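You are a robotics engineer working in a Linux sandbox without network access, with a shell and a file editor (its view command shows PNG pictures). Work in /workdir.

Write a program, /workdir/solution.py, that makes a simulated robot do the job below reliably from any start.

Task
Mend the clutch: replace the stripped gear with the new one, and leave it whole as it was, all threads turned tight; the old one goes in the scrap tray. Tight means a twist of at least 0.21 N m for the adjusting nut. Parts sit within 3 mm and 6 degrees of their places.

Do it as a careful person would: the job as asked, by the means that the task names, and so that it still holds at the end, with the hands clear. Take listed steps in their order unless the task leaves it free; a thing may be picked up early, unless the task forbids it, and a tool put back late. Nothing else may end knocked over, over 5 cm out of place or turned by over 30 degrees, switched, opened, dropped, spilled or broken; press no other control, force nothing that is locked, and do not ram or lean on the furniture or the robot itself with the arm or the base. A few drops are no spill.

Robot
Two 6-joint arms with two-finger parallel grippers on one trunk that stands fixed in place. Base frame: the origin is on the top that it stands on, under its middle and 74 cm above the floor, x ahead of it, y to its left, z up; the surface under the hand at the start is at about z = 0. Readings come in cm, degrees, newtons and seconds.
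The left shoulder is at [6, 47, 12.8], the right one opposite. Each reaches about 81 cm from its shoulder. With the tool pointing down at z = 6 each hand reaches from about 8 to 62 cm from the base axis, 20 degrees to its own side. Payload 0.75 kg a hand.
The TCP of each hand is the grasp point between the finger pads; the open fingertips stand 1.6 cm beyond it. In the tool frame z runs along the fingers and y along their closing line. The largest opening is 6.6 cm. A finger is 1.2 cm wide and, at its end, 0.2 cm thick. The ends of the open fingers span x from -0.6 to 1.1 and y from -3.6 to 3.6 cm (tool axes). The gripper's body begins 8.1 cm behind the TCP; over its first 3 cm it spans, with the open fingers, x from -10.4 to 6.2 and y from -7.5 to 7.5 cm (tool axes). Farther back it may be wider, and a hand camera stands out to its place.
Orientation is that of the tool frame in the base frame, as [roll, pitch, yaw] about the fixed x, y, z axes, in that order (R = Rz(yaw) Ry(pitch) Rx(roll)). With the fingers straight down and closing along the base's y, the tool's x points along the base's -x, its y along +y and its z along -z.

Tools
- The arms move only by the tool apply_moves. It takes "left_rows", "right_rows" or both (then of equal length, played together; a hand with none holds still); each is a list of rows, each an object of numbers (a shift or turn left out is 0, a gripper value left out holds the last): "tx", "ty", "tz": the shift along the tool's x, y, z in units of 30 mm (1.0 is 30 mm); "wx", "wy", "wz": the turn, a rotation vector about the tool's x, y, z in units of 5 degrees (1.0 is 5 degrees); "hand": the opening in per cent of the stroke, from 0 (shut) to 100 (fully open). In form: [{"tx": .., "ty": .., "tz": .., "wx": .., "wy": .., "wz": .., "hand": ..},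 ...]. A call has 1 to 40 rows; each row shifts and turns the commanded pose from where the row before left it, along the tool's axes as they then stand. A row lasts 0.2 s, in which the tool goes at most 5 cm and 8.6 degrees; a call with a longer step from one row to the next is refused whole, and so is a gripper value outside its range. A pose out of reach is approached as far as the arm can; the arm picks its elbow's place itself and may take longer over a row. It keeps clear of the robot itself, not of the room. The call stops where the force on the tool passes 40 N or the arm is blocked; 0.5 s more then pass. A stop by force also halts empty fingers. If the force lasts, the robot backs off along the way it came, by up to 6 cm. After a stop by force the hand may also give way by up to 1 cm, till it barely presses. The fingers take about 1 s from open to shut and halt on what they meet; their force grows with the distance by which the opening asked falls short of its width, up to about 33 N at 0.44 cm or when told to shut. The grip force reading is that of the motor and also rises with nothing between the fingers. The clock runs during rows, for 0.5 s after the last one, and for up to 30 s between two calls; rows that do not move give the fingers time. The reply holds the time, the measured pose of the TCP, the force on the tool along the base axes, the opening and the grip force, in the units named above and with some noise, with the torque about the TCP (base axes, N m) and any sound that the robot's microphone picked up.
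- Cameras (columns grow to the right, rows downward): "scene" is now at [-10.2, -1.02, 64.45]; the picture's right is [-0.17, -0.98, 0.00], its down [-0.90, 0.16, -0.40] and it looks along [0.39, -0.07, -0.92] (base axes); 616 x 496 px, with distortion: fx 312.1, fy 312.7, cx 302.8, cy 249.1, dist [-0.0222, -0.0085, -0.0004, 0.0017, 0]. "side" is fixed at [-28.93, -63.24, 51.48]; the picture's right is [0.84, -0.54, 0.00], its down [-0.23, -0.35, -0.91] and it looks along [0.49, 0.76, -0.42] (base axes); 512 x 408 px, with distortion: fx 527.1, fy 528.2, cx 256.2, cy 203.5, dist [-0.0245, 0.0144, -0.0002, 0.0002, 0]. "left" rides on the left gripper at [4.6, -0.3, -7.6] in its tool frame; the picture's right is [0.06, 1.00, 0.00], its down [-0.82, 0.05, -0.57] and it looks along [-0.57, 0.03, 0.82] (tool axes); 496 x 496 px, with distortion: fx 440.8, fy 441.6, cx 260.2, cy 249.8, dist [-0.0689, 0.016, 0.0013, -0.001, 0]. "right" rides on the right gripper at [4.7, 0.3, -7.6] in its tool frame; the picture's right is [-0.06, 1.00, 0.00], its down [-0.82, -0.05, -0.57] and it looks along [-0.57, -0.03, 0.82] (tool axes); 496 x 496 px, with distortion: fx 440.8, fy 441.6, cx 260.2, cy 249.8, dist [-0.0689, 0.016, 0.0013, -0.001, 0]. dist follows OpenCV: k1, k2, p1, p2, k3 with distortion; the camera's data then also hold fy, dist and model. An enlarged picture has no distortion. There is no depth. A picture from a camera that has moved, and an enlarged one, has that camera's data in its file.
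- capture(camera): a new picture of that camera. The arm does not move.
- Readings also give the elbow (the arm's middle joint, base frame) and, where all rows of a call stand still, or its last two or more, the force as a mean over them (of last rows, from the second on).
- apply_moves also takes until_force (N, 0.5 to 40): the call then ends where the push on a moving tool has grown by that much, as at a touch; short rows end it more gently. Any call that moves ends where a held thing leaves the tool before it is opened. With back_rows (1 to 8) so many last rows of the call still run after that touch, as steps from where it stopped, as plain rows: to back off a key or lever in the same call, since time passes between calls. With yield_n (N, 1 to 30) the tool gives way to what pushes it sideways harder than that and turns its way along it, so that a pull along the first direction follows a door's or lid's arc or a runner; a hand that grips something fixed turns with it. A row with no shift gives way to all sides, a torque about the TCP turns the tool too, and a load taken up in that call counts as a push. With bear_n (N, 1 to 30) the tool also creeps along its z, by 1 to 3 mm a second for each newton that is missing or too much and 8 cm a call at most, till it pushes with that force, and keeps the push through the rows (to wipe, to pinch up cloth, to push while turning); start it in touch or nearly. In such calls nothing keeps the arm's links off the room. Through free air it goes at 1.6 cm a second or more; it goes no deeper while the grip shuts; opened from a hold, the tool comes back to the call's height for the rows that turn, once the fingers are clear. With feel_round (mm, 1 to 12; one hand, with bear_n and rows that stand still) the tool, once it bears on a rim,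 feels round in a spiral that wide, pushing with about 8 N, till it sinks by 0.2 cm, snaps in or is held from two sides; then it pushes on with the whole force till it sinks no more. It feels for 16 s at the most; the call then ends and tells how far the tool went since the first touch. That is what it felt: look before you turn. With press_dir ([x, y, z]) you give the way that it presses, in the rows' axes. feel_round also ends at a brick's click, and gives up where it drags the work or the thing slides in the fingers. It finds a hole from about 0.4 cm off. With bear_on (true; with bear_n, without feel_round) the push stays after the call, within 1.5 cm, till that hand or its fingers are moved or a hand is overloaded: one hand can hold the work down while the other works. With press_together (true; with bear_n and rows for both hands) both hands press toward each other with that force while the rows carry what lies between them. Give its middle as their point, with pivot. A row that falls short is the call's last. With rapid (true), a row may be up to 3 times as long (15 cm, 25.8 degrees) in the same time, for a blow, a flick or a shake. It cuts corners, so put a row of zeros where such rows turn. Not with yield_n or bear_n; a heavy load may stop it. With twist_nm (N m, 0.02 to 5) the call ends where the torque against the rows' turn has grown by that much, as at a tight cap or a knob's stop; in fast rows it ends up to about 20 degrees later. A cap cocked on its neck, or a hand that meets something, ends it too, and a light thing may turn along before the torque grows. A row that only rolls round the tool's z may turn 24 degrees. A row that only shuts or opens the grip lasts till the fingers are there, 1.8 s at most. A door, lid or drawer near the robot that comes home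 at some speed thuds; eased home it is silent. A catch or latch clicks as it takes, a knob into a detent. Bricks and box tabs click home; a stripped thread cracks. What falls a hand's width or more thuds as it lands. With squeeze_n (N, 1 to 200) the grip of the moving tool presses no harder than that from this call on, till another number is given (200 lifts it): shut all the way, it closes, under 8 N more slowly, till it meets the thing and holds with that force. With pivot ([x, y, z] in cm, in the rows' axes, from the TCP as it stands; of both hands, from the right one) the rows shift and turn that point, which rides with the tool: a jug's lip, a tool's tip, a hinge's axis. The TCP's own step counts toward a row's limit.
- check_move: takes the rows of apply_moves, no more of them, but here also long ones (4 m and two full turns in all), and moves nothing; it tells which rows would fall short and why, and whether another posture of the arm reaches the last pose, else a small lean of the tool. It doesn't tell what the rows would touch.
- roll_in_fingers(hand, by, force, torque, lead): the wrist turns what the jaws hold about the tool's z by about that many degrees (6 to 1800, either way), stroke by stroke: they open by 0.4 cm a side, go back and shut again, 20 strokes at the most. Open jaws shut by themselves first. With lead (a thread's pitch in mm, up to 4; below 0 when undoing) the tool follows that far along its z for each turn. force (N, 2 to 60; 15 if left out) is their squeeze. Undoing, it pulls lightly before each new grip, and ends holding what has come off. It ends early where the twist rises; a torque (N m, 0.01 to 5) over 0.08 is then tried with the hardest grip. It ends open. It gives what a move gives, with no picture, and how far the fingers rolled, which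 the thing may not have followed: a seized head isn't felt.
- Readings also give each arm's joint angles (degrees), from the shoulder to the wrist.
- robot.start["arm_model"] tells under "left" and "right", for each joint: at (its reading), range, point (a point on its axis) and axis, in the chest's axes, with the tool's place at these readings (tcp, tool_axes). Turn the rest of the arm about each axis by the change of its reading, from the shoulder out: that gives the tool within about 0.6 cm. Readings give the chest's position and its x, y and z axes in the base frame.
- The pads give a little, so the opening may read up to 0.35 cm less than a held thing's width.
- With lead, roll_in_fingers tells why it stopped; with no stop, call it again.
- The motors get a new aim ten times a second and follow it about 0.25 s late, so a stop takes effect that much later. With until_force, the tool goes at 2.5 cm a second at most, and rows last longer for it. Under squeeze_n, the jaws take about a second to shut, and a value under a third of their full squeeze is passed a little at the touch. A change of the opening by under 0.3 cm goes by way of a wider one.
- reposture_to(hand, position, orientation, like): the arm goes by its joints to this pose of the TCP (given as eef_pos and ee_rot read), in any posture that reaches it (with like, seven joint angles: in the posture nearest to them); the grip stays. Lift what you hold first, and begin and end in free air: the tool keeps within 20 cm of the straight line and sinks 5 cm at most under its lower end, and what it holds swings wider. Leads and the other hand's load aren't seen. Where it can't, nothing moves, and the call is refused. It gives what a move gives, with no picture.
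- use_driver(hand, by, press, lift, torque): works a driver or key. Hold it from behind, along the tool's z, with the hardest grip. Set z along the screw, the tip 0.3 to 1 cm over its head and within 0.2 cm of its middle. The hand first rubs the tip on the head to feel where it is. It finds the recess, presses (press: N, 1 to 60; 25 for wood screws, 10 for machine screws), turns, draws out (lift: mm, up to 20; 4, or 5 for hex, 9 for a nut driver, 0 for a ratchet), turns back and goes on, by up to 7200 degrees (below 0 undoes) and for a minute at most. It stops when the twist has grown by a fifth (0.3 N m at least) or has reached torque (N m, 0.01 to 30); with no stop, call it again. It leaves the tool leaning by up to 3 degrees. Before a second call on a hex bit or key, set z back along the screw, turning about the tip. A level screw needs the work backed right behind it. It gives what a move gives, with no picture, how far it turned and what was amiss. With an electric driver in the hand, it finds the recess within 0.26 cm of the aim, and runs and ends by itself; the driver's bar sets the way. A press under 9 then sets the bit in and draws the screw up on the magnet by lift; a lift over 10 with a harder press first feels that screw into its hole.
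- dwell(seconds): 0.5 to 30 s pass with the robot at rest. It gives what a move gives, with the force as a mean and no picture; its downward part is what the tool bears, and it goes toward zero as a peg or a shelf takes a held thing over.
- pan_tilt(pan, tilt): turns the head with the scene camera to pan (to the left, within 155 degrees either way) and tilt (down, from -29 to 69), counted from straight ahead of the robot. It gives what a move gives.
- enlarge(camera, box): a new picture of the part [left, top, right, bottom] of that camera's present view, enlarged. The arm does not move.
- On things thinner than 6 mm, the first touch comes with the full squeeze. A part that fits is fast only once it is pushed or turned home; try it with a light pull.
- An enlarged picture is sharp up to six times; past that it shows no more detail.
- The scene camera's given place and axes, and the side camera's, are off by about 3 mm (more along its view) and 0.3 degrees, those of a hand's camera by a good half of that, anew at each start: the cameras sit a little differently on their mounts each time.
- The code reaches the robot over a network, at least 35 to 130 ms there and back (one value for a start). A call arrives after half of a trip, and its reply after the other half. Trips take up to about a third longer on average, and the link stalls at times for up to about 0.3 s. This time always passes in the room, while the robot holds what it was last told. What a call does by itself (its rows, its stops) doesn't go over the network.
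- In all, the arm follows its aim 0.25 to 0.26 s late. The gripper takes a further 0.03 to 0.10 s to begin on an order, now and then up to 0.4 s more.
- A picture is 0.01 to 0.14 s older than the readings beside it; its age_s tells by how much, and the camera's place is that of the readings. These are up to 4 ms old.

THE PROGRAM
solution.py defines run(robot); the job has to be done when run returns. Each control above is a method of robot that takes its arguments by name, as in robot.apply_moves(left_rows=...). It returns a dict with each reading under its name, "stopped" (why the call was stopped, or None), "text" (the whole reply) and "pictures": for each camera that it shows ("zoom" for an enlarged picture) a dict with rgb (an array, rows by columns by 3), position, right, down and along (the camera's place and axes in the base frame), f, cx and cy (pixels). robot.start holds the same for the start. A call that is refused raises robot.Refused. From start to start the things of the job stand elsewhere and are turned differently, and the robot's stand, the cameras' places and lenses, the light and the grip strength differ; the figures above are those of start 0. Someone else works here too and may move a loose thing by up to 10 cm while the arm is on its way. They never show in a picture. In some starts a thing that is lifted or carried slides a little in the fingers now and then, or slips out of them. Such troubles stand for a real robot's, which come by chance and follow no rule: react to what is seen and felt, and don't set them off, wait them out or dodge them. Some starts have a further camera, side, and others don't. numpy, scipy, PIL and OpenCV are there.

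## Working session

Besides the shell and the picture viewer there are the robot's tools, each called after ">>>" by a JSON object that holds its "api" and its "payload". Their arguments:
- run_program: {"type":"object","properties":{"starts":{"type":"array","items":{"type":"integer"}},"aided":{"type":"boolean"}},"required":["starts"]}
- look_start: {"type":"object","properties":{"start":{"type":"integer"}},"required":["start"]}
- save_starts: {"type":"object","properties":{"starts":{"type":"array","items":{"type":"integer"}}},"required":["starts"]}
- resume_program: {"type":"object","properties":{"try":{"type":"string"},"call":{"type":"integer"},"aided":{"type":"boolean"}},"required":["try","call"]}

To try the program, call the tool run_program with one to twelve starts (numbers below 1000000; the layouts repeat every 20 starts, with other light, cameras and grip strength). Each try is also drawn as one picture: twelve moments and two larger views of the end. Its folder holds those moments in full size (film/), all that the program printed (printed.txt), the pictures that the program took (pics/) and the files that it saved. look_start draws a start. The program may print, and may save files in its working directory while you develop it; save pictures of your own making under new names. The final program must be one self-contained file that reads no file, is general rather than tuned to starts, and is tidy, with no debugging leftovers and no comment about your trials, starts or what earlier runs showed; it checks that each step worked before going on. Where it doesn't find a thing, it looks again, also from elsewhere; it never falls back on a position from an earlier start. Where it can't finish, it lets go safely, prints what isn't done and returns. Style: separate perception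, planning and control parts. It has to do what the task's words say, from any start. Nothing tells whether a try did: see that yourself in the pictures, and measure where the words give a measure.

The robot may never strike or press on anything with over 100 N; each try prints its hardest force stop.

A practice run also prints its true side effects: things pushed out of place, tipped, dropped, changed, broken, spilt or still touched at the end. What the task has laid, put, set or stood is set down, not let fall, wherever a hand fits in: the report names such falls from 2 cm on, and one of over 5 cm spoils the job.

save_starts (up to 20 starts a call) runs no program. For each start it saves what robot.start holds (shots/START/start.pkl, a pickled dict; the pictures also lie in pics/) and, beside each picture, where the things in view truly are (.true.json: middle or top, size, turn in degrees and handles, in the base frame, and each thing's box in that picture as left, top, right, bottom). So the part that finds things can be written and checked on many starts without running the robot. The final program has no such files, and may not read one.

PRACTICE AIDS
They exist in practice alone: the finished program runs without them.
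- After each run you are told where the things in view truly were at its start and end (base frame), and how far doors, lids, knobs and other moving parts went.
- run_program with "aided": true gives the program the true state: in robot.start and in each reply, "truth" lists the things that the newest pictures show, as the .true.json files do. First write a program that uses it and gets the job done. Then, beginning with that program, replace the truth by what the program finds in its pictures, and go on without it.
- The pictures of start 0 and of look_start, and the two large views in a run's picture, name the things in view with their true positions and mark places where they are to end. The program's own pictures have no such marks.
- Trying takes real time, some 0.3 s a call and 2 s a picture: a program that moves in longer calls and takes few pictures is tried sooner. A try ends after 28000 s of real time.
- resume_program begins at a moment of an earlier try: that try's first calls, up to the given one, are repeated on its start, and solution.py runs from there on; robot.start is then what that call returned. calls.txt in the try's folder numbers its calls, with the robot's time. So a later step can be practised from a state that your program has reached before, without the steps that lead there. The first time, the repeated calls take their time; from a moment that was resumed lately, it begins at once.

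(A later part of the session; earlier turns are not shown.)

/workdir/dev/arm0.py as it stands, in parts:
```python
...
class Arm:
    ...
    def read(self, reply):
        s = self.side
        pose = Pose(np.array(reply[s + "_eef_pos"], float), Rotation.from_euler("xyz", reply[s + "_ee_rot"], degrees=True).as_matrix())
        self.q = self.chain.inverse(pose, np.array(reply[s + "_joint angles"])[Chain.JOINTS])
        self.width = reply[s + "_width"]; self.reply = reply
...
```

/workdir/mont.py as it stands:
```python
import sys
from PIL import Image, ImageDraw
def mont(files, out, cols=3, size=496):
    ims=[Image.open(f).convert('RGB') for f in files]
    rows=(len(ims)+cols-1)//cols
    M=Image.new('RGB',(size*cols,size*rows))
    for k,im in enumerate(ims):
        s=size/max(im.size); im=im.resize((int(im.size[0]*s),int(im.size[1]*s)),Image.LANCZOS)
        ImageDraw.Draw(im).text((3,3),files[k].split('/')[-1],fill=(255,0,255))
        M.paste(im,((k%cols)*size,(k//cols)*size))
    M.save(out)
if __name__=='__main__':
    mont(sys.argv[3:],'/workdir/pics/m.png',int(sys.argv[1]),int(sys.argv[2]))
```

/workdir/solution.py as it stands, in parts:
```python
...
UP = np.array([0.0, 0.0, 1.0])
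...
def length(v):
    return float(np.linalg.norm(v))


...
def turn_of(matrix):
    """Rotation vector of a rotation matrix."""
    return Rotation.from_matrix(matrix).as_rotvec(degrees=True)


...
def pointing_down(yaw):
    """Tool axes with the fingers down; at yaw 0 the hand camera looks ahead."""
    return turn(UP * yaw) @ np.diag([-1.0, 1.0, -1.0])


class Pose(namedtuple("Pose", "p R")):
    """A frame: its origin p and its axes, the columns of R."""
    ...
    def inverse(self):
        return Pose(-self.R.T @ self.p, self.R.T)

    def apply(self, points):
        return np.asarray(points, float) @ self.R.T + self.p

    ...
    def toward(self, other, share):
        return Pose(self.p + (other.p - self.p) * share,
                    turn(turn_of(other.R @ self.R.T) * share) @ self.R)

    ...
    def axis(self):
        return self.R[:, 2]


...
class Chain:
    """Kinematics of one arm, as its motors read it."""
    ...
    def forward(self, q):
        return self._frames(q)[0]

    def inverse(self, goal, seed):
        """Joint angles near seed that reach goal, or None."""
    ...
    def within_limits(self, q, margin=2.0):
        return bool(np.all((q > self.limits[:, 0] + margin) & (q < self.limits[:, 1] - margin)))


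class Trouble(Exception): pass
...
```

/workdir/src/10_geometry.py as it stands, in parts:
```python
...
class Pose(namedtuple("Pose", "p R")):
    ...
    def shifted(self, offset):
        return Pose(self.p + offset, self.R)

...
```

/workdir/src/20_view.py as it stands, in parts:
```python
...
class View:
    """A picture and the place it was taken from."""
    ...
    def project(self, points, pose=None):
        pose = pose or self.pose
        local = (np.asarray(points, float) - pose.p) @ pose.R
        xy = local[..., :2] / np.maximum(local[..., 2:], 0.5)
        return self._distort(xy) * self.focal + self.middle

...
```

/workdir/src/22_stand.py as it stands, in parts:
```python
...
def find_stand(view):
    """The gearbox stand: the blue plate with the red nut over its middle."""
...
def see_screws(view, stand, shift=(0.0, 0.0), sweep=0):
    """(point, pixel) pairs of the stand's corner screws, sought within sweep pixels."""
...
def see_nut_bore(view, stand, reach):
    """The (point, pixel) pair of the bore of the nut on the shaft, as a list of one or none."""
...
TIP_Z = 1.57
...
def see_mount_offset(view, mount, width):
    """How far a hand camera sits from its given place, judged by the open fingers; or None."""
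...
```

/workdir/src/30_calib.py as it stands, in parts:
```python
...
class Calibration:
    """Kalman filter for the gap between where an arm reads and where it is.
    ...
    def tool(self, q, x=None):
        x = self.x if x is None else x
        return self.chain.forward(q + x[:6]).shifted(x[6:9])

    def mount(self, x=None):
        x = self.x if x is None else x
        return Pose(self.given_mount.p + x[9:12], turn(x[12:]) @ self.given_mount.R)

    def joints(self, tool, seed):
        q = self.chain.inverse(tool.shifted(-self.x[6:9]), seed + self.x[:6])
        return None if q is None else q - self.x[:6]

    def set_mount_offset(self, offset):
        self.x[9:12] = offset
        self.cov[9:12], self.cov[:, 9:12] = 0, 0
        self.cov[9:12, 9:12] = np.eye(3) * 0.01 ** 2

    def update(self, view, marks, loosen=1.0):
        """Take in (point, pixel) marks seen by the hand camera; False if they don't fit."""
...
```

```bash
cd /workdir; cat > src/32_arm.py <<'EOF'
OPEN_WIDTH = 6.6


class Arm:
    """One arm, moved in true coordinates.

    Friction lets each joint trail its aim by anything within a band.  The arm
    learns the edges of these bands and aims that much beyond where it wants to be.
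    """

    def __init__(self, robot, side):
        self.robot, self.side = robot, side
        self.chain = Chain(robot.start, side)
        self._read(robot.start)
        self.aim = self.q.copy()
        self.band = np.array([[-0.15, -1.8, -0.55, -0.1, -0.2, -0.15],
                              [0.15, 0.4, 0.3, 0.1, 0.2, 0.15]])
        camera = View(robot.start["pictures"][side]).pose
        self.cal = Calibration(self.chain, self.chain.forward(self.q).inverse() @ camera)

    def _read(self, reply):
        self.reply = reply
        value = lambda name: reply[f"{self.side}_{name}"]
        angles = np.array(value("joint angles"), float)[Chain.JOINTS]
        axes = Rotation.from_euler("xyz", value("ee_rot"), degrees=True).as_matrix()
        finer = self.chain.inverse(Pose(np.array(value("eef_pos"), float), axes), angles)
        self.q = angles if finer is None else finer
        self.width, self.squeeze = value("width"), value("finger_force")
        self.force, self.torque = np.array(value("ft_force")), np.array(value("torque"))

    @property
    def pose(self):
        return self.cal.tool(self.q)

    def look(self):
        view = View(self.robot.capture(camera=self.side)["pictures"][self.side])
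        q = self.chain.inverse(view.pose @ self.cal.given_mount.inverse(), self.q)
        view.q = self.q = self.q if q is None else q
        self.place_view(view)
        return view

    def place_view(self, view):
        view.pose = self.cal.tool(view.q) @ self.cal.mount()

    def _send(self, rows, **options):
        self._read(self.robot.apply_moves(**{f"{self.side}_rows": rows}, **options))
        return self.reply["stopped"]

    def _play(self, aims, **options):
        """Lead the aim through these joint angles; tells why it was stopped, if it was."""
        rows, at = [], self.chain.forward(self.aim)
        for aim in aims:
            goal = self.chain.forward(aim)
            step = at.inverse() @ goal
            for left in range(int(max(length(step.p) / 4.8, length(turn_of(step.R)) / 8.3)) + 1, 0, -1):
                step = at.inverse() @ at.toward(goal, 1 / left)
                at = at @ step
                values = np.r_[step.p / 3, turn_of(step.R) / 5].tolist()
                rows.append(dict(zip(("tx", "ty", "tz", "wx", "wy", "wz"), values)))
        for k in range(0, len(rows), 40):
            stopped = self._send(rows[k:k + 40], **options)
            if stopped:
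                self.aim = self.q.copy()
                return stopped
        self.aim = aims[-1]
        return None

    def trace(self, goals, step):
        """Joint angles along straight legs through the goals, easing into each; or None."""
        path, q, start = [], self.q, self.pose
        for goal in goals:
            reach = length(goal.p - start.p)
            count = int(max(reach / step, length(turn_of(goal.R @ start.R.T)) / 7)) + 1
            shares = np.arange(1.0, count + 1)
            if reach / count > 0.6:
                shares = np.r_[0.3, shares[:-1], count - 0.4, count - 0.1, count]
            for share in shares / count:
                q = self.cal.joints(start.toward(goal, share), q)
                if q is None or not self.chain.within_limits(q, 0.0):
                    return None
                path.append(q)
            start = goal
        return path

    def glide(self, *goals, step=2.2, free=True):
        """Move through the goals in one go.  In free air the friction bands are learnt."""
        path = self.trace(goals, step)
        if path is None:
            raise Trouble(f"the {self.side} hand cannot reach {np.round(goals[-1].p)}")
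        aims, way, last = [], np.zeros(6), self.q
        for q in path:
            moves = np.abs(q - last) > 0.03
            way, last = np.where(moves, np.sign(q - last), way), np.where(moves, q, last)
            aims.append(q + self.band.mean(0) + way * np.diff(self.band, axis=0)[0] / 2)
        stopped = self._play(aims + [aims[-1]] * 2 + [path[-1] + self.band.mean(0)])
        if free and not stopped:
            short = 0.35 * np.clip(path[-1] - self.q, -1, 1)
            self.band += short * np.where([way < 0, way > 0], 1.0, 0.5 * (way != 0))
            self.band[1] = np.maximum(self.band[1], self.band[0] + 0.1)
        return stopped

    def settle(self, goal, across=0.06, along=0.15, tries=8):
        """Correct until the tool is at the goal, across and along its own axis."""
        for _ in range(tries):
            miss = goal.inverse() @ self.pose
            tip = miss.apply([0, 0, TIP_Z]) - [0, 0, TIP_Z]
            if length(tip[:2]) < across and abs(tip[2]) < along and length(turn_of(miss.R)) < 1.0:
                return True
            self.glide(goal)
        return False

    def open(self, width=OPEN_WIDTH):
        self._send([{"hand": float(np.clip(100 * width / OPEN_WIDTH, 0, 100))}])

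    def shut(self, force):
        self._send([{"hand": 0.0}, {}, {}], squeeze_n=float(force))


EOF
cat > dev/dbg.py <<'EOF'
import pickle, time
def note(*a):
    with open('log.txt','a') as f: print(*a,file=f)
np.set_printoptions(precision=2,suppress=True,linewidth=200)
class Spy:
    def __init__(s,robot): s.r=robot; s.start=robot.start; s.Refused=robot.Refused; s.n=0; s.truth={}; s.pics=[]
    def __getattr__(s,name):
        def f(**k):
            r=getattr(s.r,name)(**k); s.n+=1
            for t in r.get('truth',[]):
                if 'centre' in t: s.truth[t['name']]=t
            if 'clock' in r:
                extra=[l for l in r['text'].split('\n') if not l.startswith(('left_','right_','chest','head','clock','left joints','right joints'))]
                if extra or r['stopped']: note('   #',s.n,name,r['stopped'],extra)
            return r
        return f
    def side(s,P,half=40):
        p=s.start['pictures']['side']; u,v=View(p).project(P)
        s.enlarge(camera='side',box=[int(a) for a in (u-half,v-half,u+half,v+half)])
    def tr(s,n):
        t=[v for k,v in s.truth.items() if n in k]; return (t[0]['centre'],t[0]['yaw'],t[0]['tilt']) if t else None
def st(a,tag,*more):
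    p=a.pose; note(a.robot.n,tag,'t',a.reply['clock'],p.p,'lean',np.degrees(p.axis[:2]),'q6 %.1f'%a.q[5],'F',a.force,'T',a.torque,'w',a.width,a.squeeze,*more)
def keep(robot,view,tag,**k):
    robot.pics.append(dict(tag=tag,n=robot.n,rgb=view.rgb.astype(np.uint8),p=view.pose.p,R=view.pose.R,focal=view.focal,middle=view.middle,dist=view.dist,truth=dict(robot.truth),**k))
def calibrate(arm,stand,yaws=(0,)):
    for i,yaw in enumerate(yaws):
        R=pointing_down(yaw); arm.glide(Pose(stand.p+UP*(20-2*i)+R[:,0]*(6-2*i),R))
        v=arm.look()
        if not i: arm.cal.set_mount_offset(see_mount_offset(v,arm.cal.given_mount,arm.width)); arm.place_view(v)
        n=see_nut_bore(v,stand,15 if i else 130)
        m=n+see_screws(v,stand,n[0][1]-v.project(n[0][0]),0 if i else 50); note('cal',len(m),arm.cal.update(v,m),arm.cal.x)
def run(robot):
    s=Spy(robot)
    try: main(s)
    finally: pickle.dump(s.pics,open('pics.pkl','wb'))
EOF
cat > dev/e6.py <<'EOF'
def main(robot):
    L,R=Arm(robot,'left'),Arm(robot,'right')
    R.glide(Pose(np.array([36,-35,30.]),pointing_down(0)))
    stand=find_stand(View(robot.start['pictures']['scene'])); note(stand.p)
    calibrate(L,stand,(0,-20))
    D=pointing_down(-20)
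    L.open(4.2)
    L.settle(Pose(stand.p+UP*15,D)); st(L,'above')
    L.settle(Pose(stand.p+UP*(11.5+TIP_Z),D)); st(L,'at'); robot.side(stand.p+UP*12); keep(robot,L.look(),'at')
    L.shut(30); st(L,'shut'); keep(robot,L.look(),'shut')
    for k in range(8):
        r=robot.roll_in_fingers(hand='left',by=-360,force=30,lead=-2.0,torque=0.6); L._read(r); robot.side(stand.p+UP*12); st(L,'roll',robot.tr('nut'))
        if L.width<3: break
    keep(robot,L.look(),'end')
EOF
cat > mk.sh <<'EOF'
cat src/[0-3]*.py dev/dbg.py dev/$1.py > solution.py
EOF
sh mk.sh e6
```

```text
(no output)
```

>>> {"api": "run_program", "payload": {"starts": [4], "aided": true}}

```text
start 4: the program ran to its end; ended at 62 s after 15 calls; force stops 0; side effects: slp nut is still touched; picture: runs/008_start4/film.png
truly, at the start (base frame, cm): new gear middle [24.0, 27.2, 2.4], turned -90.0 degrees; friction disc middle [19.5, 2.0, 7.6], turned -90.0 degrees; pressure plate middle [19.5, 2.0, 8.5], turned -90.0 degrees; clutch spring middle [19.5, 2.0, 10.1], turned -90.0 degrees; adjusting nut middle [19.5, 2.0, 11.8], turned -90.0 degrees; stripped gear middle [19.5, 2.0, 6.7], turned -90.0 degrees; scrap tray top [18.2, -22.3, 0.4], turned -105.0 degrees; clutch leaflet middle [44.4, 4.4, 13.3], turned -82.0 degrees; gearbox stand middle [19.5, 2.0, 6.1], turned -90.0 degrees; peg board middle [19.5, 23.0, 1.1], turned -90.0 degrees; scrap tray middle [18.2, -22.3, 1.4], turned -105.0 degrees
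truly, at the end (base frame, cm): new gear middle [24.0, 27.2, 2.4], turned -90.0 degrees; friction disc middle [19.5, 2.0, 7.7], turned -90.0 degrees; pressure plate middle [19.5, 2.0, 8.5], turned -90.0 degrees; clutch spring middle [19.5, 2.0, 10.1], turned -90.0 degrees; adjusting nut middle [19.5, 2.0, 11.8], turned 58.0 degrees; stripped gear middle [19.5, 2.0, 6.7], turned -90.0 degrees; scrap tray top [18.2, -22.3, 0.4], turned -105.0 degrees; gearbox stand middle [19.5, 2.0, 6.1], turned -90.0 degrees; peg board middle [19.5, 23.0, 1.1], turned -90.0 degrees; clutch leaflet middle [44.4, 4.4, 13.3], turned -82.0 degrees; scrap tray middle [18.2, -22.3, 1.4], turned -105.0 degrees
```

```bash
cd /workdir; cat runs/008_start4/log.txt;  python3 mont.py 4 400 $(ls runs/008_start4/pics/*.png | tail -n +5)
```

```text
[19.16  1.79  0.  ]
cal 5 True [-0.04  0.01 -0.11  1.5   0.15  1.76 -0.11 -0.14  0.03  0.13  0.13 -0.06 -0.   -0.   -0.01]
cal 5 True [-0.73 -0.14  0.42  1.47 -0.15  1.1  -0.65 -0.27  0.19  0.14  0.13 -0.06  0.03  0.05  0.  ]
7 above t 15.0 [19.14  1.75 15.11] lean [ 0.25 -0.1 ] q6 51.9 F [ 0.3 -0.2 -0.7] T [-0.08  0.    0.03] w 4.21 0.0
8 at t 17.0 [19.16  1.82 13.07] lean [0.15 0.17] q6 51.9 F [-1.   3.5 -2. ] T [-0.12 -0.04 -0.02] w 4.21 0.1
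11 shut t 18.7 [19.12  1.78 13.09] lean [0.02 0.11] q6 51.9 F [-1.8  2.3  0. ] T [-0.18 -0.04  0.  ] w 2.65 33.5
   # 13 roll_in_fingers the arm has no room for the strokes ['fingers rolled: -140.0', 'strokes: 5', 'stopped: the arm has no room for the strokes']
14 roll t 61.6 [18.99  2.13 12.73] lean [-0.91  0.63] q6 175.2 F [-3.   0.3  1.2] T [ 0.17 -0.26 -0.05] w 2.62 33.3 ([19.5, 2.0, 11.8], 58.0, 0)
```

View /workdir/pics/m.png

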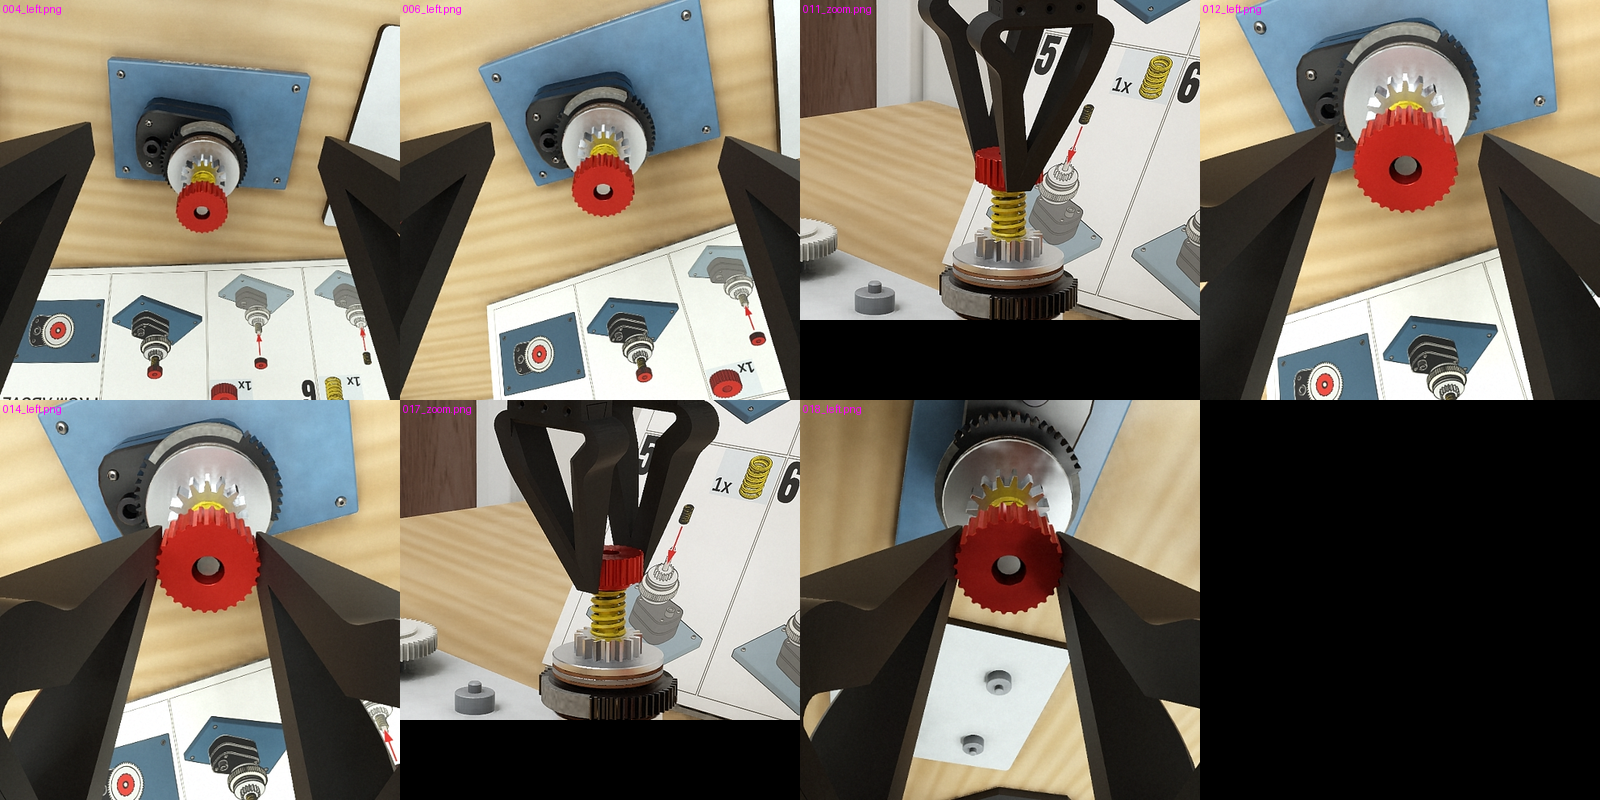

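```bash
cd /workdir; python3 - <<'EOF'
s=open('src/32_arm.py').read()
s=s.replace('''    def open(self,''','''    def roll(self, by, rate=20.0, **options):
        """Turn about the tool's own axis; positive is clockwise as seen from the wrist."""
        count = int(abs(by) / rate) + 1
        lag = self.aim[5] - self.q[5]
        stopped = self._send([{"wz": by / count / 5}] * count, **options)
        self.aim[5] = self.q[5] + lag if stopped else self.aim[5] + by * self.roll_sense
        return stopped

    def open(self,''')
s=s.replace('''        camera = View(robot''','''        self.roll_sense = np.sign(self.chain.axes[5] @ self.chain.tool.axis)
        camera = View(robot''')
open('src/32_arm.py','w').write(s)
EOF
cat > dev/e7.py <<'EOF'
def unscrew(robot,L,stand,log=True):
    z=11.5
    for k in range(14):
        D=pointing_down(-100)
        L.open(4.2)
        if not k: L.settle(Pose(stand.p+UP*15,D))
        else: L.roll(180)
        L.settle(Pose(stand.p+UP*(z+TIP_Z),D))
        L.shut(200); L.roll(-180,rate=15); 
        if log: robot.side(stand.p+UP*12); st(L,'roll',robot.tr('nut'))
        p=L.pose; L.glide(p.shifted(UP*0.8),step=0.3,free=False); st(L,'pull',L.pose.p-p.p)
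        if L.pose.p[2]-p.p[2]>0.5: return
        L.aim=L.aim; L.glide(p,free=False); z+=0.06
def main(robot):
    L,R=Arm(robot,'left'),Arm(robot,'right')
    R.glide(Pose(np.array([36,-35,30.]),pointing_down(0)))
    stand=find_stand(View(robot.start['pictures']['scene'])); note(stand.p)
    calibrate(L,stand,(0,-20))
    unscrew(robot,L,stand)
    robot.side(stand.p+UP*12); st(L,'off',robot.tr('nut'))
    L.glide(L.pose.shifted(UP*2),step=0.5); robot.side(stand.p+UP*12); st(L,'off',robot.tr('nut'));keep(robot,L.look(),'end')
    L.glide(L.pose.shifted(L.pose.R[:,0]*-1.5),step=0.5);keep(robot,L.look(),'end')
EOF
sh mk.sh e7
```

```text
(no output)
```

>>> {"api": "run_program", "payload": {"starts": [4], "aided": true}}

```text
start 4: the program ran to its end; ended at 333 s after 203 calls; force stops 0; side effects: slp nut is still touched; picture: runs/009_start4/film.png
truly, at the start (base frame, cm): new gear middle [24.0, 27.2, 2.4], turned -90.0 degrees; friction disc middle [19.5, 2.0, 7.6], turned -90.0 degrees; pressure plate middle [19.5, 2.0, 8.5], turned -90.0 degrees; clutch spring middle [19.5, 2.0, 10.1], turned -90.0 degrees; adjusting nut middle [19.5, 2.0, 11.8], turned -90.0 degrees; stripped gear middle [19.5, 2.0, 6.7], turned -90.0 degrees; scrap tray top [18.2, -22.3, 0.4], turned -105.0 degrees; clutch leaflet middle [44.4, 4.4, 13.3], turned -82.0 degrees; gearbox stand middle [19.5, 2.0, 6.1], turned -90.0 degrees; peg board middle [19.5, 23.0, 1.1], turned -90.0 degrees; scrap tray middle [18.2, -22.3, 1.4], turned -105.0 degrees
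truly, at the end (base frame, cm): new gear middle [24.0, 27.2, 2.4], turned -90.0 degrees; friction disc middle [18.5, 2.5, 7.7], turned -46.0 degrees; pressure plate middle [18.5, 2.5, 8.5], turned -46.0 degrees; clutch spring middle [18.6, 2.5, 10.1], turned -47.0 degrees; adjusting nut middle [20.7, 3.3, 15.1], turned 65.0 degrees; stripped gear middle [18.5, 2.5, 6.7], turned -46.0 degrees; scrap tray top [18.2, -22.3, 0.4], turned -105.0 degrees; gearbox stand middle [18.5, 2.5, 6.1], turned -46.0 degrees; clutch leaflet middle [44.4, 4.4, 13.3], turned -82.0 degrees; peg board middle [19.5, 23.0, 1.1], turned -90.0 degrees; scrap tray middle [18.2, -22.3, 1.4], turned -105.0 degrees
```

```bash
cd /workdir; cat runs/009_start4/log.txt;  python3 mont.py 4 450 $(ls runs/009_start4/pics/*.png | tail -n 4)
```

```text
[19.16  1.79  0.  ]
cal 5 True [-0.01  0.   -0.11  1.48  0.14  1.77 -0.12 -0.13  0.03  0.13  0.13 -0.06 -0.   -0.   -0.01]
cal 5 True [-0.66 -0.1   0.34  1.45 -0.14  1.15 -0.62 -0.23  0.18  0.14  0.13 -0.06  0.02  0.05 -0.  ]
15 roll t 28.6 [19.06  1.8  13.17] lean [-0.07  0.11] q6 151.0 F [-1.3  1.6  0.7] T [0.09 0.12 0.  ] w 2.62 33.1 ([19.5, 2.0, 11.8], 90.0, 0)
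16 pull t 30.5 [18.94  2.12 13.36] lean [-0.36  1.2 ] q6 151.1 F [ -3.7   8.8 -16.1] T [-0.18 -0.09 -0.03] w 2.62 33.2 [-0.12  0.33  0.19]
23 roll t 41.6 [18.07  1.86 13.14] lean [-1.04  0.85] q6 151.1 F [-8.4  8.1  5. ] T [-0.13 -0.11 -0.13] w 2.62 33.2 ([18.4, 1.4, 12.0], -86.0, 1)
24 pull t 43.5 [17.95  2.17 13.3 ] lean [-1.21  1.91] q6 151.2 F [ -1.8   2.5 -10.1] T [ 0.18 -0.13  0.02] w 2.59 33.1 [-0.13  0.31  0.16]
38 roll t 67.9 [19.07  1.84 13.27] lean [-0.18  0.14] q6 151.4 F [-5.1 -0.9 -3.1] T [ 0.36  0.23 -0.04] w 2.62 32.5 ([19.6, 1.9, 12.4], 64.0, 7)
39 pull t 69.8 [20.22  2.35 13.41] lean [0.7 1.1] q6 151.7 F [ -0.4   1.7 -16.3] T [ 0.15  0.07 -0.02] w 2.59 32.9 [1.15 0.51 0.14]
53 roll t 96.0 [19.13  2.22 13.36] lean [-0.29  1.08] q6 151.2 F [-1.7  8.5  5.7] T [ 0.17 -0.1  -0.09] w 2.62 33.3 ([19.5, 2.0, 12.1], -113.0, 0)
54 pull t 98.0 [18.8   2.57 13.42] lean [-0.86  2.32] q6 151.5 F [-1.1  7.6 -9. ] T [0.14 0.04 0.  ] w 2.62 33.3 [-0.33  0.35  0.06]
68 roll t 119.4 [19.06  2.33 13.73] lean [-0.41  1.  ] q6 151.1 F [-2.5 10.4 10.8] T [ 0.47  0.25 -0.06] w 2.62 33.1 ([19.4, 2.0, 12.4], 64.0, 3)
69 pull t 121.4 [18.96  2.62 13.83] lean [-0.67  2.28] q6 151.5 F [ -2.3   9.  -13.4] T [-0.05  0.04  0.02] w 2.59 33.3 [-0.09  0.29  0.1 ]
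77 roll t 133.9 [18.65  2.12 13.59] lean [-0.86  0.79] q6 151.2 F [-5.2  9.7  5.2] T [ 0.04 -0.06 -0.06] w 2.62 33.0 ([19.0, 2.0, 12.3], -113.0, 1)
78 pull t 135.8 [18.45  2.56 13.71] lean [-1.2   2.19] q6 151.7 F [ -2.9   7.8 -15.4] T [ 0.05 -0.23  0.  ] w 2.62 33.0 [-0.2   0.44  0.12]
92 roll t 158.3 [18.52  1.85 13.48] lean [-0.64  0.34] q6 151.2 F [-10.    3.2   4.8] T [-0.08  0.12 -0.09] w 2.62 33.2 ([18.9, 1.8, 12.3], 93.0, 1)
93 pull t 160.2 [19.05  2.47 13.54] lean [-0.66  1.77] q6 151.1 F [-4.4  8.1 -9.8] T [0.23 0.15 0.04] w 2.62 33.0 [0.52 0.62 0.07]
107 roll t 182.5 [19.22  2.26 13.59] lean [-0.21  0.96] q6 151.2 F [-2.9  9.   7.3] T [ 0.12  0.23 -0.07] w 2.62 33.0 ([19.6, 2.0, 12.3], -86.0, 0)
108 pull t 184.4 [19.13  2.73 13.7 ] lean [-0.54  2.46] q6 151.5 F [ -2.6   7.  -12.8] T [ 0.34 -0.04  0.02] w 2.62 32.8 [-0.09  0.47  0.11]
121 roll t 204.1 [18.6   1.78 13.49] lean [-0.55  0.32] q6 151.2 F [-4.7  3.9 -0.6] T [-0.17  0.01 -0.03] w 2.62 33.1 ([19.1, 2.0, 12.3], 32.0, 0)
122 pull t 206.0 [18.44  2.22 13.71] lean [-0.89  1.63] q6 151.5 F [ -2.5   8.1 -14. ] T [ 0.18 -0.07  0.01] w 2.62 32.7 [-0.16  0.44  0.22]
136 roll t 226.6 [18.19  1.74 13.92] lean [-0.85 -0.12] q6 151.3 F [-11.4   4.6   1.3] T [ 0.14  0.04 -0.06] w 2.62 33.5 ([18.6, 1.8, 12.5], -146.0, 1)
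137 pull t 228.4 [18.84  2.16 13.98] lean [-0.59  1.14] q6 151.4 F [ -1.4   7.7 -12.1] T [0.1  0.09 0.01] w 2.62 32.8 [0.65 0.42 0.07]
151 roll t 250.2 [18.44  1.72 13.86] lean [-0.71  0.05] q6 151.3 F [-12.    4.    3.1] T [ 0.23  0.07 -0.1 ] w 2.62 33.1 ([18.8, 1.5, 12.5], 2.0, 1)
152 pull t 252.0 [19.37  2.11 13.98] lean [-0.01  1.03] q6 151.5 F [ -3.3  11.3 -14.2] T [-0.11 -0.07 -0.05] w 2.62 32.8 [0.93 0.39 0.12]
166 roll t 274.5 [20.01  1.92 13.44] lean [0.54 0.21] q6 151.5 F [-2.2 -1.3  2.1] T [ 0.13  0.21 -0.01] w 2.59 33.1 ([20.5, 2.1, 12.5], 65.0, 0)
167 pull t 276.4 [20.98  2.43 13.46] lean [1.22 1.22] q6 151.7 F [ -5.3  11.6 -14. ] T [-0.12 -0.11  0.06] w 2.62 32.8 [0.96 0.51 0.02]
181 roll t 302.9 [18.79  2.25 14.07] lean [-0.61  1.05] q6 151.4 F [-4.9 13.9  4.9] T [-0.05 -0.02 -0.12] w 2.59 33.2 ([19.1, 1.8, 12.6], -116.0, 1)
182 pull t 304.8 [18.38  2.62 14.22] lean [-1.15  2.39] q6 151.6 F [-2.4 10.1 -9.1] T [ 0.23 -0.1   0.  ] w 2.59 32.7 [-0.41  0.37  0.14]
196 roll t 326.2 [18.71  2.16 14.13] lean [-0.56  0.73] q6 151.2 F [-5.9  7.9 11. ] T [ 0.42  0.31 -0.1 ] w 2.62 33.0 ([19.0, 1.9, 12.9], 64.0, 3)
197 pull t 328.1 [19.1   2.15 14.83] lean [-0.08  0.63] q6 151.3 F [-0.6 -1.9  0.6] T [0.14 0.02 0.01] w 2.62 33.2 [ 0.39 -0.01  0.7 ]
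198 off t 328.1 [19.1   2.15 14.83] lean [-0.08  0.63] q6 151.3 F [-0.6 -1.9  0.6] T [0.14 0.02 0.01] w 2.62 33.2 ([19.5, 1.9, 13.6], 64.0, 2)
200 off t 330.3 [19.54  2.02 16.56] lean [0.28 0.45] q6 151.3 F [ 2.5 -6.   2.5] T [0.11 0.07 0.02] w 2.62 32.8 ([19.9, 1.8, 15.3], 65.0, 2)
```

View /workdir/pics/m.png

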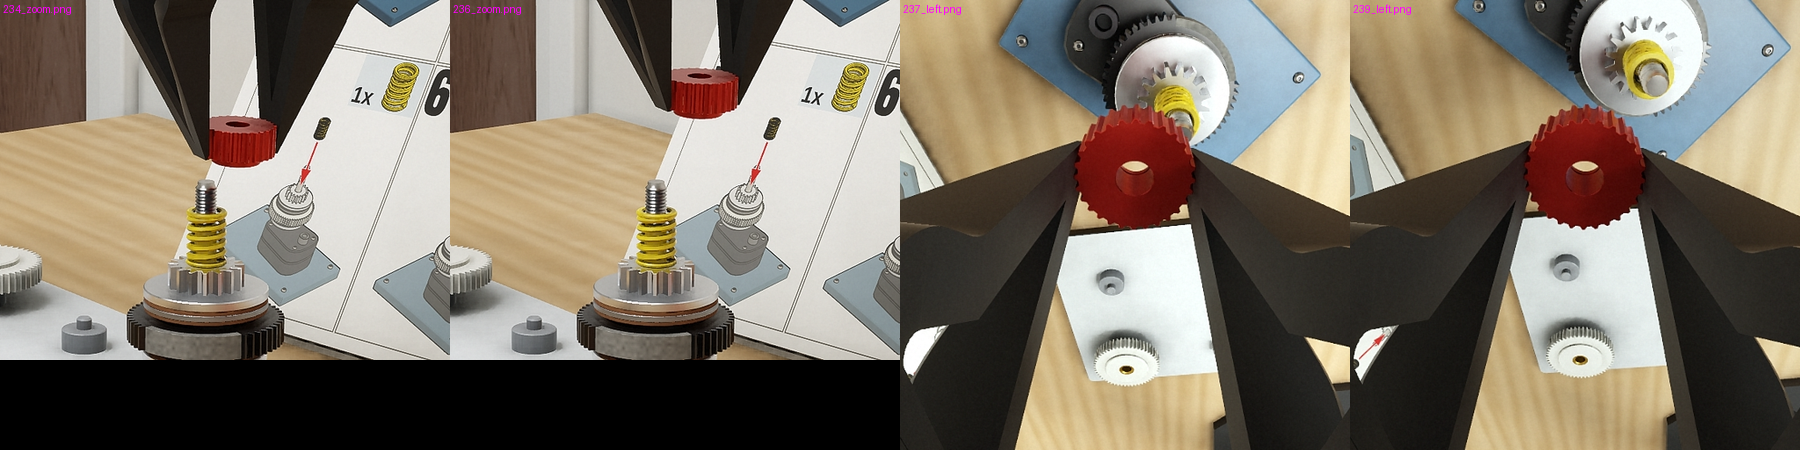

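```bash
cd /workdir
cat > dev/e8.py <<'EOF'
def main(robot):
    L,R=Arm(robot,'left'),Arm(robot,'right')
    R.glide(Pose(np.array([36,-35,30.]),pointing_down(0)))
    stand=find_stand(View(robot.start['pictures']['scene'])); note(stand.p)
    calibrate(L,stand,(0,-20))
    D=pointing_down(-20); L.open(4.2)
    L.settle(Pose(stand.p+UP*15,D)); L.settle(Pose(stand.p+UP*(11.5+TIP_Z),D)); L.shut(200)
    def lg(t):
        robot.side(stand.p+UP*8,60); note(t,'q6 %.1f lag %.1f'%(L.q[5],L.aim[5]-L.q[5]),L.torque,robot.tr('nut'),robot.tr('stand'))
    for a in [-1,-1,-1,-2,-3,-5,-10,-20,-20,-30]: L.roll(a,rate=3); lg(a)
    L.roll(120,rate=3,twist_nm=0.1); lg('tw')
    for a in [1]*8+[2]*8+[5]*4: L.roll(a,rate=1); lg(a)
    L.open()
EOF
sh mk.sh e8
```

```text
(no output)
```

>>> {"api": "run_program", "payload": {"starts": [4], "aided": true}}

```text
start 4: the program crashed; ended at 33 s after 30 calls; force stops 0; side effects: slp nut is still touched; picture: runs/010_start4/film.png
truly, at the start (base frame, cm): new gear middle [24.0, 27.2, 2.4], turned -90.0 degrees; friction disc middle [19.5, 2.0, 7.6], turned -90.0 degrees; pressure plate middle [19.5, 2.0, 8.5], turned -90.0 degrees; clutch spring middle [19.5, 2.0, 10.1], turned -90.0 degrees; adjusting nut middle [19.5, 2.0, 11.8], turned -90.0 degrees; stripped gear middle [19.5, 2.0, 6.7], turned -90.0 degrees; scrap tray top [18.2, -22.3, 0.4], turned -105.0 degrees; clutch leaflet middle [44.4, 4.4, 13.3], turned -82.0 degrees; gearbox stand middle [19.5, 2.0, 6.1], turned -90.0 degrees; peg board middle [19.5, 23.0, 1.1], turned -90.0 degrees; scrap tray middle [18.2, -22.3, 1.4], turned -105.0 degrees
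truly, at the end (base frame, cm): new gear middle [24.0, 27.2, 2.4], turned -90.0 degrees; friction disc middle [19.5, 2.0, 7.7], turned -90.0 degrees; pressure plate middle [19.5, 2.0, 8.5], turned -90.0 degrees; clutch spring middle [19.5, 2.0, 10.1], turned -89.0 degrees; adjusting nut middle [19.5, 2.0, 11.8], turned 1.0 degrees; stripped gear middle [19.5, 2.0, 6.7], turned -90.0 degrees; scrap tray top [18.2, -22.3, 0.4], turned -105.0 degrees; gearbox stand middle [19.5, 2.0, 6.1], turned -90.0 degrees; peg board middle [19.5, 23.0, 1.1], turned -90.0 degrees; clutch leaflet middle [44.4, 4.4, 13.3], turned -82.0 degrees; scrap tray middle [18.2, -22.3, 1.4], turned -105.0 degrees
Traceback (most recent call last):
  File "solution.py", line 596, in run
    try: main(s)
         ~~~~^^^
  File "solution.py", line 608, in main
    L.roll(120,rate=3,twist_nm=0.1); lg('tw')
    ~~~~~~^^^^^^^^^^^^^^^^^^^^^^^^^
  File "solution.py", line 551, in roll
    stopped = self._send([{"wz": by / count / 5}] * count, **options)
  File "solution.py", line 481, in _send
    self._read(self.robot.apply_moves(**{f"{self.side}_rows": rows}, **options))
               ~~~~~~~~~~~~~~~~~~~~~~^^^^^^^^^^^^^^^^^^^^^^^^^^^^^^^^^^^^^^^^^^
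  File "solution.py", line 570, in f
    r=getattr(s.r,name)(**k); s.n+=1
Refused: the rows must be a list of 1 to 40 entries
```

```bash
cd /workdir; tail -n +4 runs/010_start4/log.txt
```

```text
-1 q6 52.1 lag 0.5 [ 0.04  0.01 -0.12] ([19.5, 2.0, 11.8], -90.0, 0) ([19.5, 2.0, 6.1], -90.0, 0)
-1 q6 53.0 lag 0.6 [ 0.08  0.   -0.09] ([19.5, 2.0, 11.8], -89.0, 0) ([19.5, 2.0, 6.1], -90.0, 0)
-1 q6 54.1 lag 0.5 [-0.21 -0.06 -0.08] ([19.5, 2.0, 11.8], -88.0, 0) ([19.5, 2.0, 6.1], -90.0, 0)
-2 q6 56.3 lag 0.3 [-0.25 -0.03 -0.11] ([19.5, 2.0, 11.8], -86.0, 0) ([19.5, 2.0, 6.1], -90.0, 0)
-3 q6 59.4 lag 0.2 [-0.24 -0.02 -0.14] ([19.5, 2.0, 11.8], -83.0, 0) ([19.5, 2.0, 6.1], -90.0, 0)
-5 q6 64.3 lag 0.3 [-0.18 -0.06 -0.07] ([19.5, 2.0, 11.8], -78.0, 0) ([19.5, 2.0, 6.1], -90.0, 0)
-10 q6 74.1 lag 0.5 [-0.2  -0.09 -0.09] ([19.5, 2.0, 11.8], -68.0, 0) ([19.5, 2.0, 6.1], -90.0, 0)
-20 q6 94.3 lag 0.2 [-0.07 -0.05 -0.04] ([19.5, 2.0, 11.8], -48.0, 0) ([19.5, 2.0, 6.1], -90.0, 0)
-20 q6 114.3 lag 0.3 [-0.27 -0.12 -0.1 ] ([19.5, 2.0, 11.8], -29.0, 0) ([19.5, 2.0, 6.1], -90.0, 0)
-30 q6 144.7 lag -0.1 [ 0.03  0.16 -0.02] ([19.5, 2.0, 11.8], 1.0, 0) ([19.5, 2.0, 6.1], -90.0, 0)
```

```bash
cd /workdir; python3 - <<'EOF'
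s=open('dev/e8.py').read()
s=s.replace("for a in [-1,-1,-1,-2,-3,-5,-10,-20,-20,-30]: L.roll(a,rate=3); lg(a)","L.roll(-100,rate=10); lg(0)")
s=s.replace("L.roll(120,rate=3,twist_nm=0.1); lg('tw')","for a in [20,20,20,10,10,5,5]: L.roll(a,rate=3); lg(a)")
s=s.replace("[1]*8+[2]*8+[5]*4","[2]*12+[5]*10")
open('dev/e8.py','w').write(s)
EOF
sh mk.sh e8
```

```text
(no output)
```

>>> {"api": "run_program", "payload": {"starts": [4], "aided": true}}

```text
start 4: the program ran to its end; ended at 75 s after 75 calls; force stops 0; side effects: none; picture: runs/011_start4/film.png
truly, at the start (base frame, cm): new gear middle [24.0, 27.2, 2.4], turned -90.0 degrees; friction disc middle [19.5, 2.0, 7.6], turned -90.0 degrees; pressure plate middle [19.5, 2.0, 8.5], turned -90.0 degrees; clutch spring middle [19.5, 2.0, 10.1], turned -90.0 degrees; adjusting nut middle [19.5, 2.0, 11.8], turned -90.0 degrees; stripped gear middle [19.5, 2.0, 6.7], turned -90.0 degrees; scrap tray top [18.2, -22.3, 0.4], turned -105.0 degrees; clutch leaflet middle [44.4, 4.4, 13.3], turned -82.0 degrees; gearbox stand middle [19.5, 2.0, 6.1], turned -90.0 degrees; peg board middle [19.5, 23.0, 1.1], turned -90.0 degrees; scrap tray middle [18.2, -22.3, 1.4], turned -105.0 degrees
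truly, at the end (base frame, cm): new gear middle [24.0, 27.2, 2.4], turned -90.0 degrees; friction disc middle [19.5, 2.0, 7.6], turned -90.0 degrees; pressure plate middle [19.5, 2.0, 8.5], turned -90.0 degrees; clutch spring middle [19.5, 2.0, 10.1], turned -91.0 degrees; adjusting nut middle [19.5, 2.0, 11.8], turned -120.0 degrees; stripped gear middle [19.5, 2.0, 6.7], turned -90.0 degrees; scrap tray top [18.2, -22.3, 0.4], turned -105.0 degrees; gearbox stand middle [19.5, 2.0, 6.1], turned -90.0 degrees; clutch leaflet middle [44.4, 4.4, 13.3], turned -82.0 degrees; peg board middle [19.5, 23.0, 1.1], turned -90.0 degrees; scrap tray middle [18.2, -22.3, 1.4], turned -105.0 degrees
```

```bash
cd /workdir; tail -n +4 runs/011_start4/log.txt
```

```text
0 q6 151.3 lag 0.3 [-0.03 -0.06 -0.04] ([19.5, 2.0, 11.8], 9.0, 0) ([19.5, 2.0, 6.1], -90.0, 0)
20 q6 132.0 lag -0.4 [ 0.08 -0.08  0.05] ([19.5, 2.0, 11.8], -10.0, 0) ([19.5, 2.0, 6.1], -90.0, 0)
20 q6 112.0 lag -0.3 [ 0.31 -0.06  0.05] ([19.5, 2.0, 11.8], -31.0, 0) ([19.5, 2.0, 6.1], -90.0, 0)
20 q6 92.1 lag -0.5 [ 0.09 -0.01  0.1 ] ([19.5, 2.0, 11.8], -51.0, 0) ([19.5, 2.0, 6.1], -90.0, 0)
10 q6 82.2 lag -0.6 [ 0.04 -0.11  0.06] ([19.5, 2.0, 11.8], -61.0, 0) ([19.5, 2.0, 6.1], -90.0, 0)
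10 q6 72.3 lag -0.7 [ 0.03 -0.13  0.09] ([19.5, 2.0, 11.8], -71.0, 0) ([19.5, 2.0, 6.1], -90.0, 0)
5 q6 67.4 lag -0.8 [ 0.08 -0.03  0.1 ] ([19.5, 2.0, 11.8], -76.0, 0) ([19.5, 2.0, 6.1], -90.0, 0)
5 q6 62.5 lag -0.9 [ 0.06 -0.12  0.1 ] ([19.5, 2.0, 11.8], -80.0, 0) ([19.5, 2.0, 6.1], -90.0, 0)
2 q6 60.0 lag -0.4 [ 0.04 -0.16  0.12] ([19.5, 2.0, 11.8], -83.0, 0) ([19.5, 2.0, 6.1], -90.0, 0)
2 q6 58.4 lag -0.8 [-0.03 -0.13  0.09] ([19.5, 2.0, 11.8], -85.0, 0) ([19.5, 2.0, 6.1], -90.0, 0)
2 q6 56.5 lag -0.9 [ 0.13 -0.12  0.16] ([19.5, 2.0, 11.8], -87.0, 0) ([19.5, 2.0, 6.1], -90.0, 0)
2 q6 54.4 lag -0.8 [ 0.28 -0.12  0.15] ([19.5, 2.0, 11.8], -89.0, 0) ([19.5, 2.0, 6.1], -90.0, 0)
2 q6 52.5 lag -0.8 [ 0.06 -0.15  0.12] ([19.5, 2.0, 11.8], -91.0, 0) ([19.5, 2.0, 6.1], -90.0, 0)
2 q6 50.3 lag -0.7 [-0.09 -0.01  0.17] ([19.5, 2.0, 11.8], -93.0, 0) ([19.5, 2.0, 6.1], -90.0, 0)
2 q6 48.4 lag -0.8 [ 0.17 -0.09  0.22] ([19.5, 2.0, 11.8], -95.0, 0) ([19.5, 2.0, 6.1], -90.0, 0)
2 q6 46.8 lag -1.2 [-0.05  0.25  0.24] ([19.5, 2.0, 11.8], -97.0, 0) ([19.5, 2.0, 6.1], -90.0, 0)
2 q6 44.7 lag -1.1 [ 0.   -0.15  0.24] ([19.5, 2.0, 11.8], -99.0, 0) ([19.5, 2.0, 6.1], -90.0, 0)
2 q6 42.7 lag -1.1 [-0.01 -0.12  0.24] ([19.5, 2.0, 11.8], -101.0, 0) ([19.5, 2.0, 6.1], -90.0, 0)
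2 q6 41.1 lag -1.5 [-0.06 -0.1   0.28] ([19.5, 2.0, 11.8], -102.0, 0) ([19.5, 2.0, 6.1], -90.0, 0)
2 q6 39.2 lag -1.6 [-0.08  0.26  0.31] ([19.5, 2.0, 11.8], -104.0, 0) ([19.5, 2.0, 6.1], -90.0, 0)
5 q6 34.1 lag -1.5 [ 0.04 -0.26  0.37] ([19.5, 2.0, 11.8], -109.0, 0) ([19.5, 2.0, 6.1], -90.0, 0)
5 q6 29.5 lag -1.9 [ 0.2  -0.2   0.45] ([19.5, 2.0, 11.8], -113.0, 0) ([19.5, 2.0, 6.1], -90.0, 0)
5 q6 24.4 lag -1.8 [-0.06 -0.14  0.47] ([19.5, 2.0, 11.8], -117.0, 0) ([19.5, 2.0, 6.1], -90.0, 0)
5 q6 19.4 lag -1.8 [0.17 0.05 0.39] ([19.5, 2.0, 11.8], -117.0, 0) ([19.5, 2.0, 6.1], -90.0, 0)
5 q6 14.3 lag -1.7 [ 0.13 -0.13  0.32] ([19.5, 2.0, 11.8], -118.0, 0) ([19.5, 2.0, 6.1], -90.0, 0)
5 q6 9.0 lag -1.4 [0.1  0.13 0.26] ([19.5, 2.0, 11.8], -118.0, 0) ([19.5, 2.0, 6.1], -90.0, 0)
5 q6 3.5 lag -0.9 [-0.03 -0.09  0.15] ([19.5, 2.0, 11.8], -118.0, 0) ([19.5, 2.0, 6.1], -90.0, 0)
5 q6 -1.0 lag -1.4 [-0.04 -0.09  0.35] ([19.5, 2.0, 11.8], -118.0, 0) ([19.5, 2.0, 6.1], -90.0, 0)
5 q6 -5.1 lag -2.3 [0.17 0.19 0.51] ([19.5, 2.0, 11.8], -119.0, 0) ([19.5, 2.0, 6.1], -90.0, 0)
5 q6 -10.5 lag -1.9 [0.12 0.06 0.46] ([19.5, 2.0, 11.8], -120.0, 0) ([19.5, 2.0, 6.1], -90.0, 0)
```

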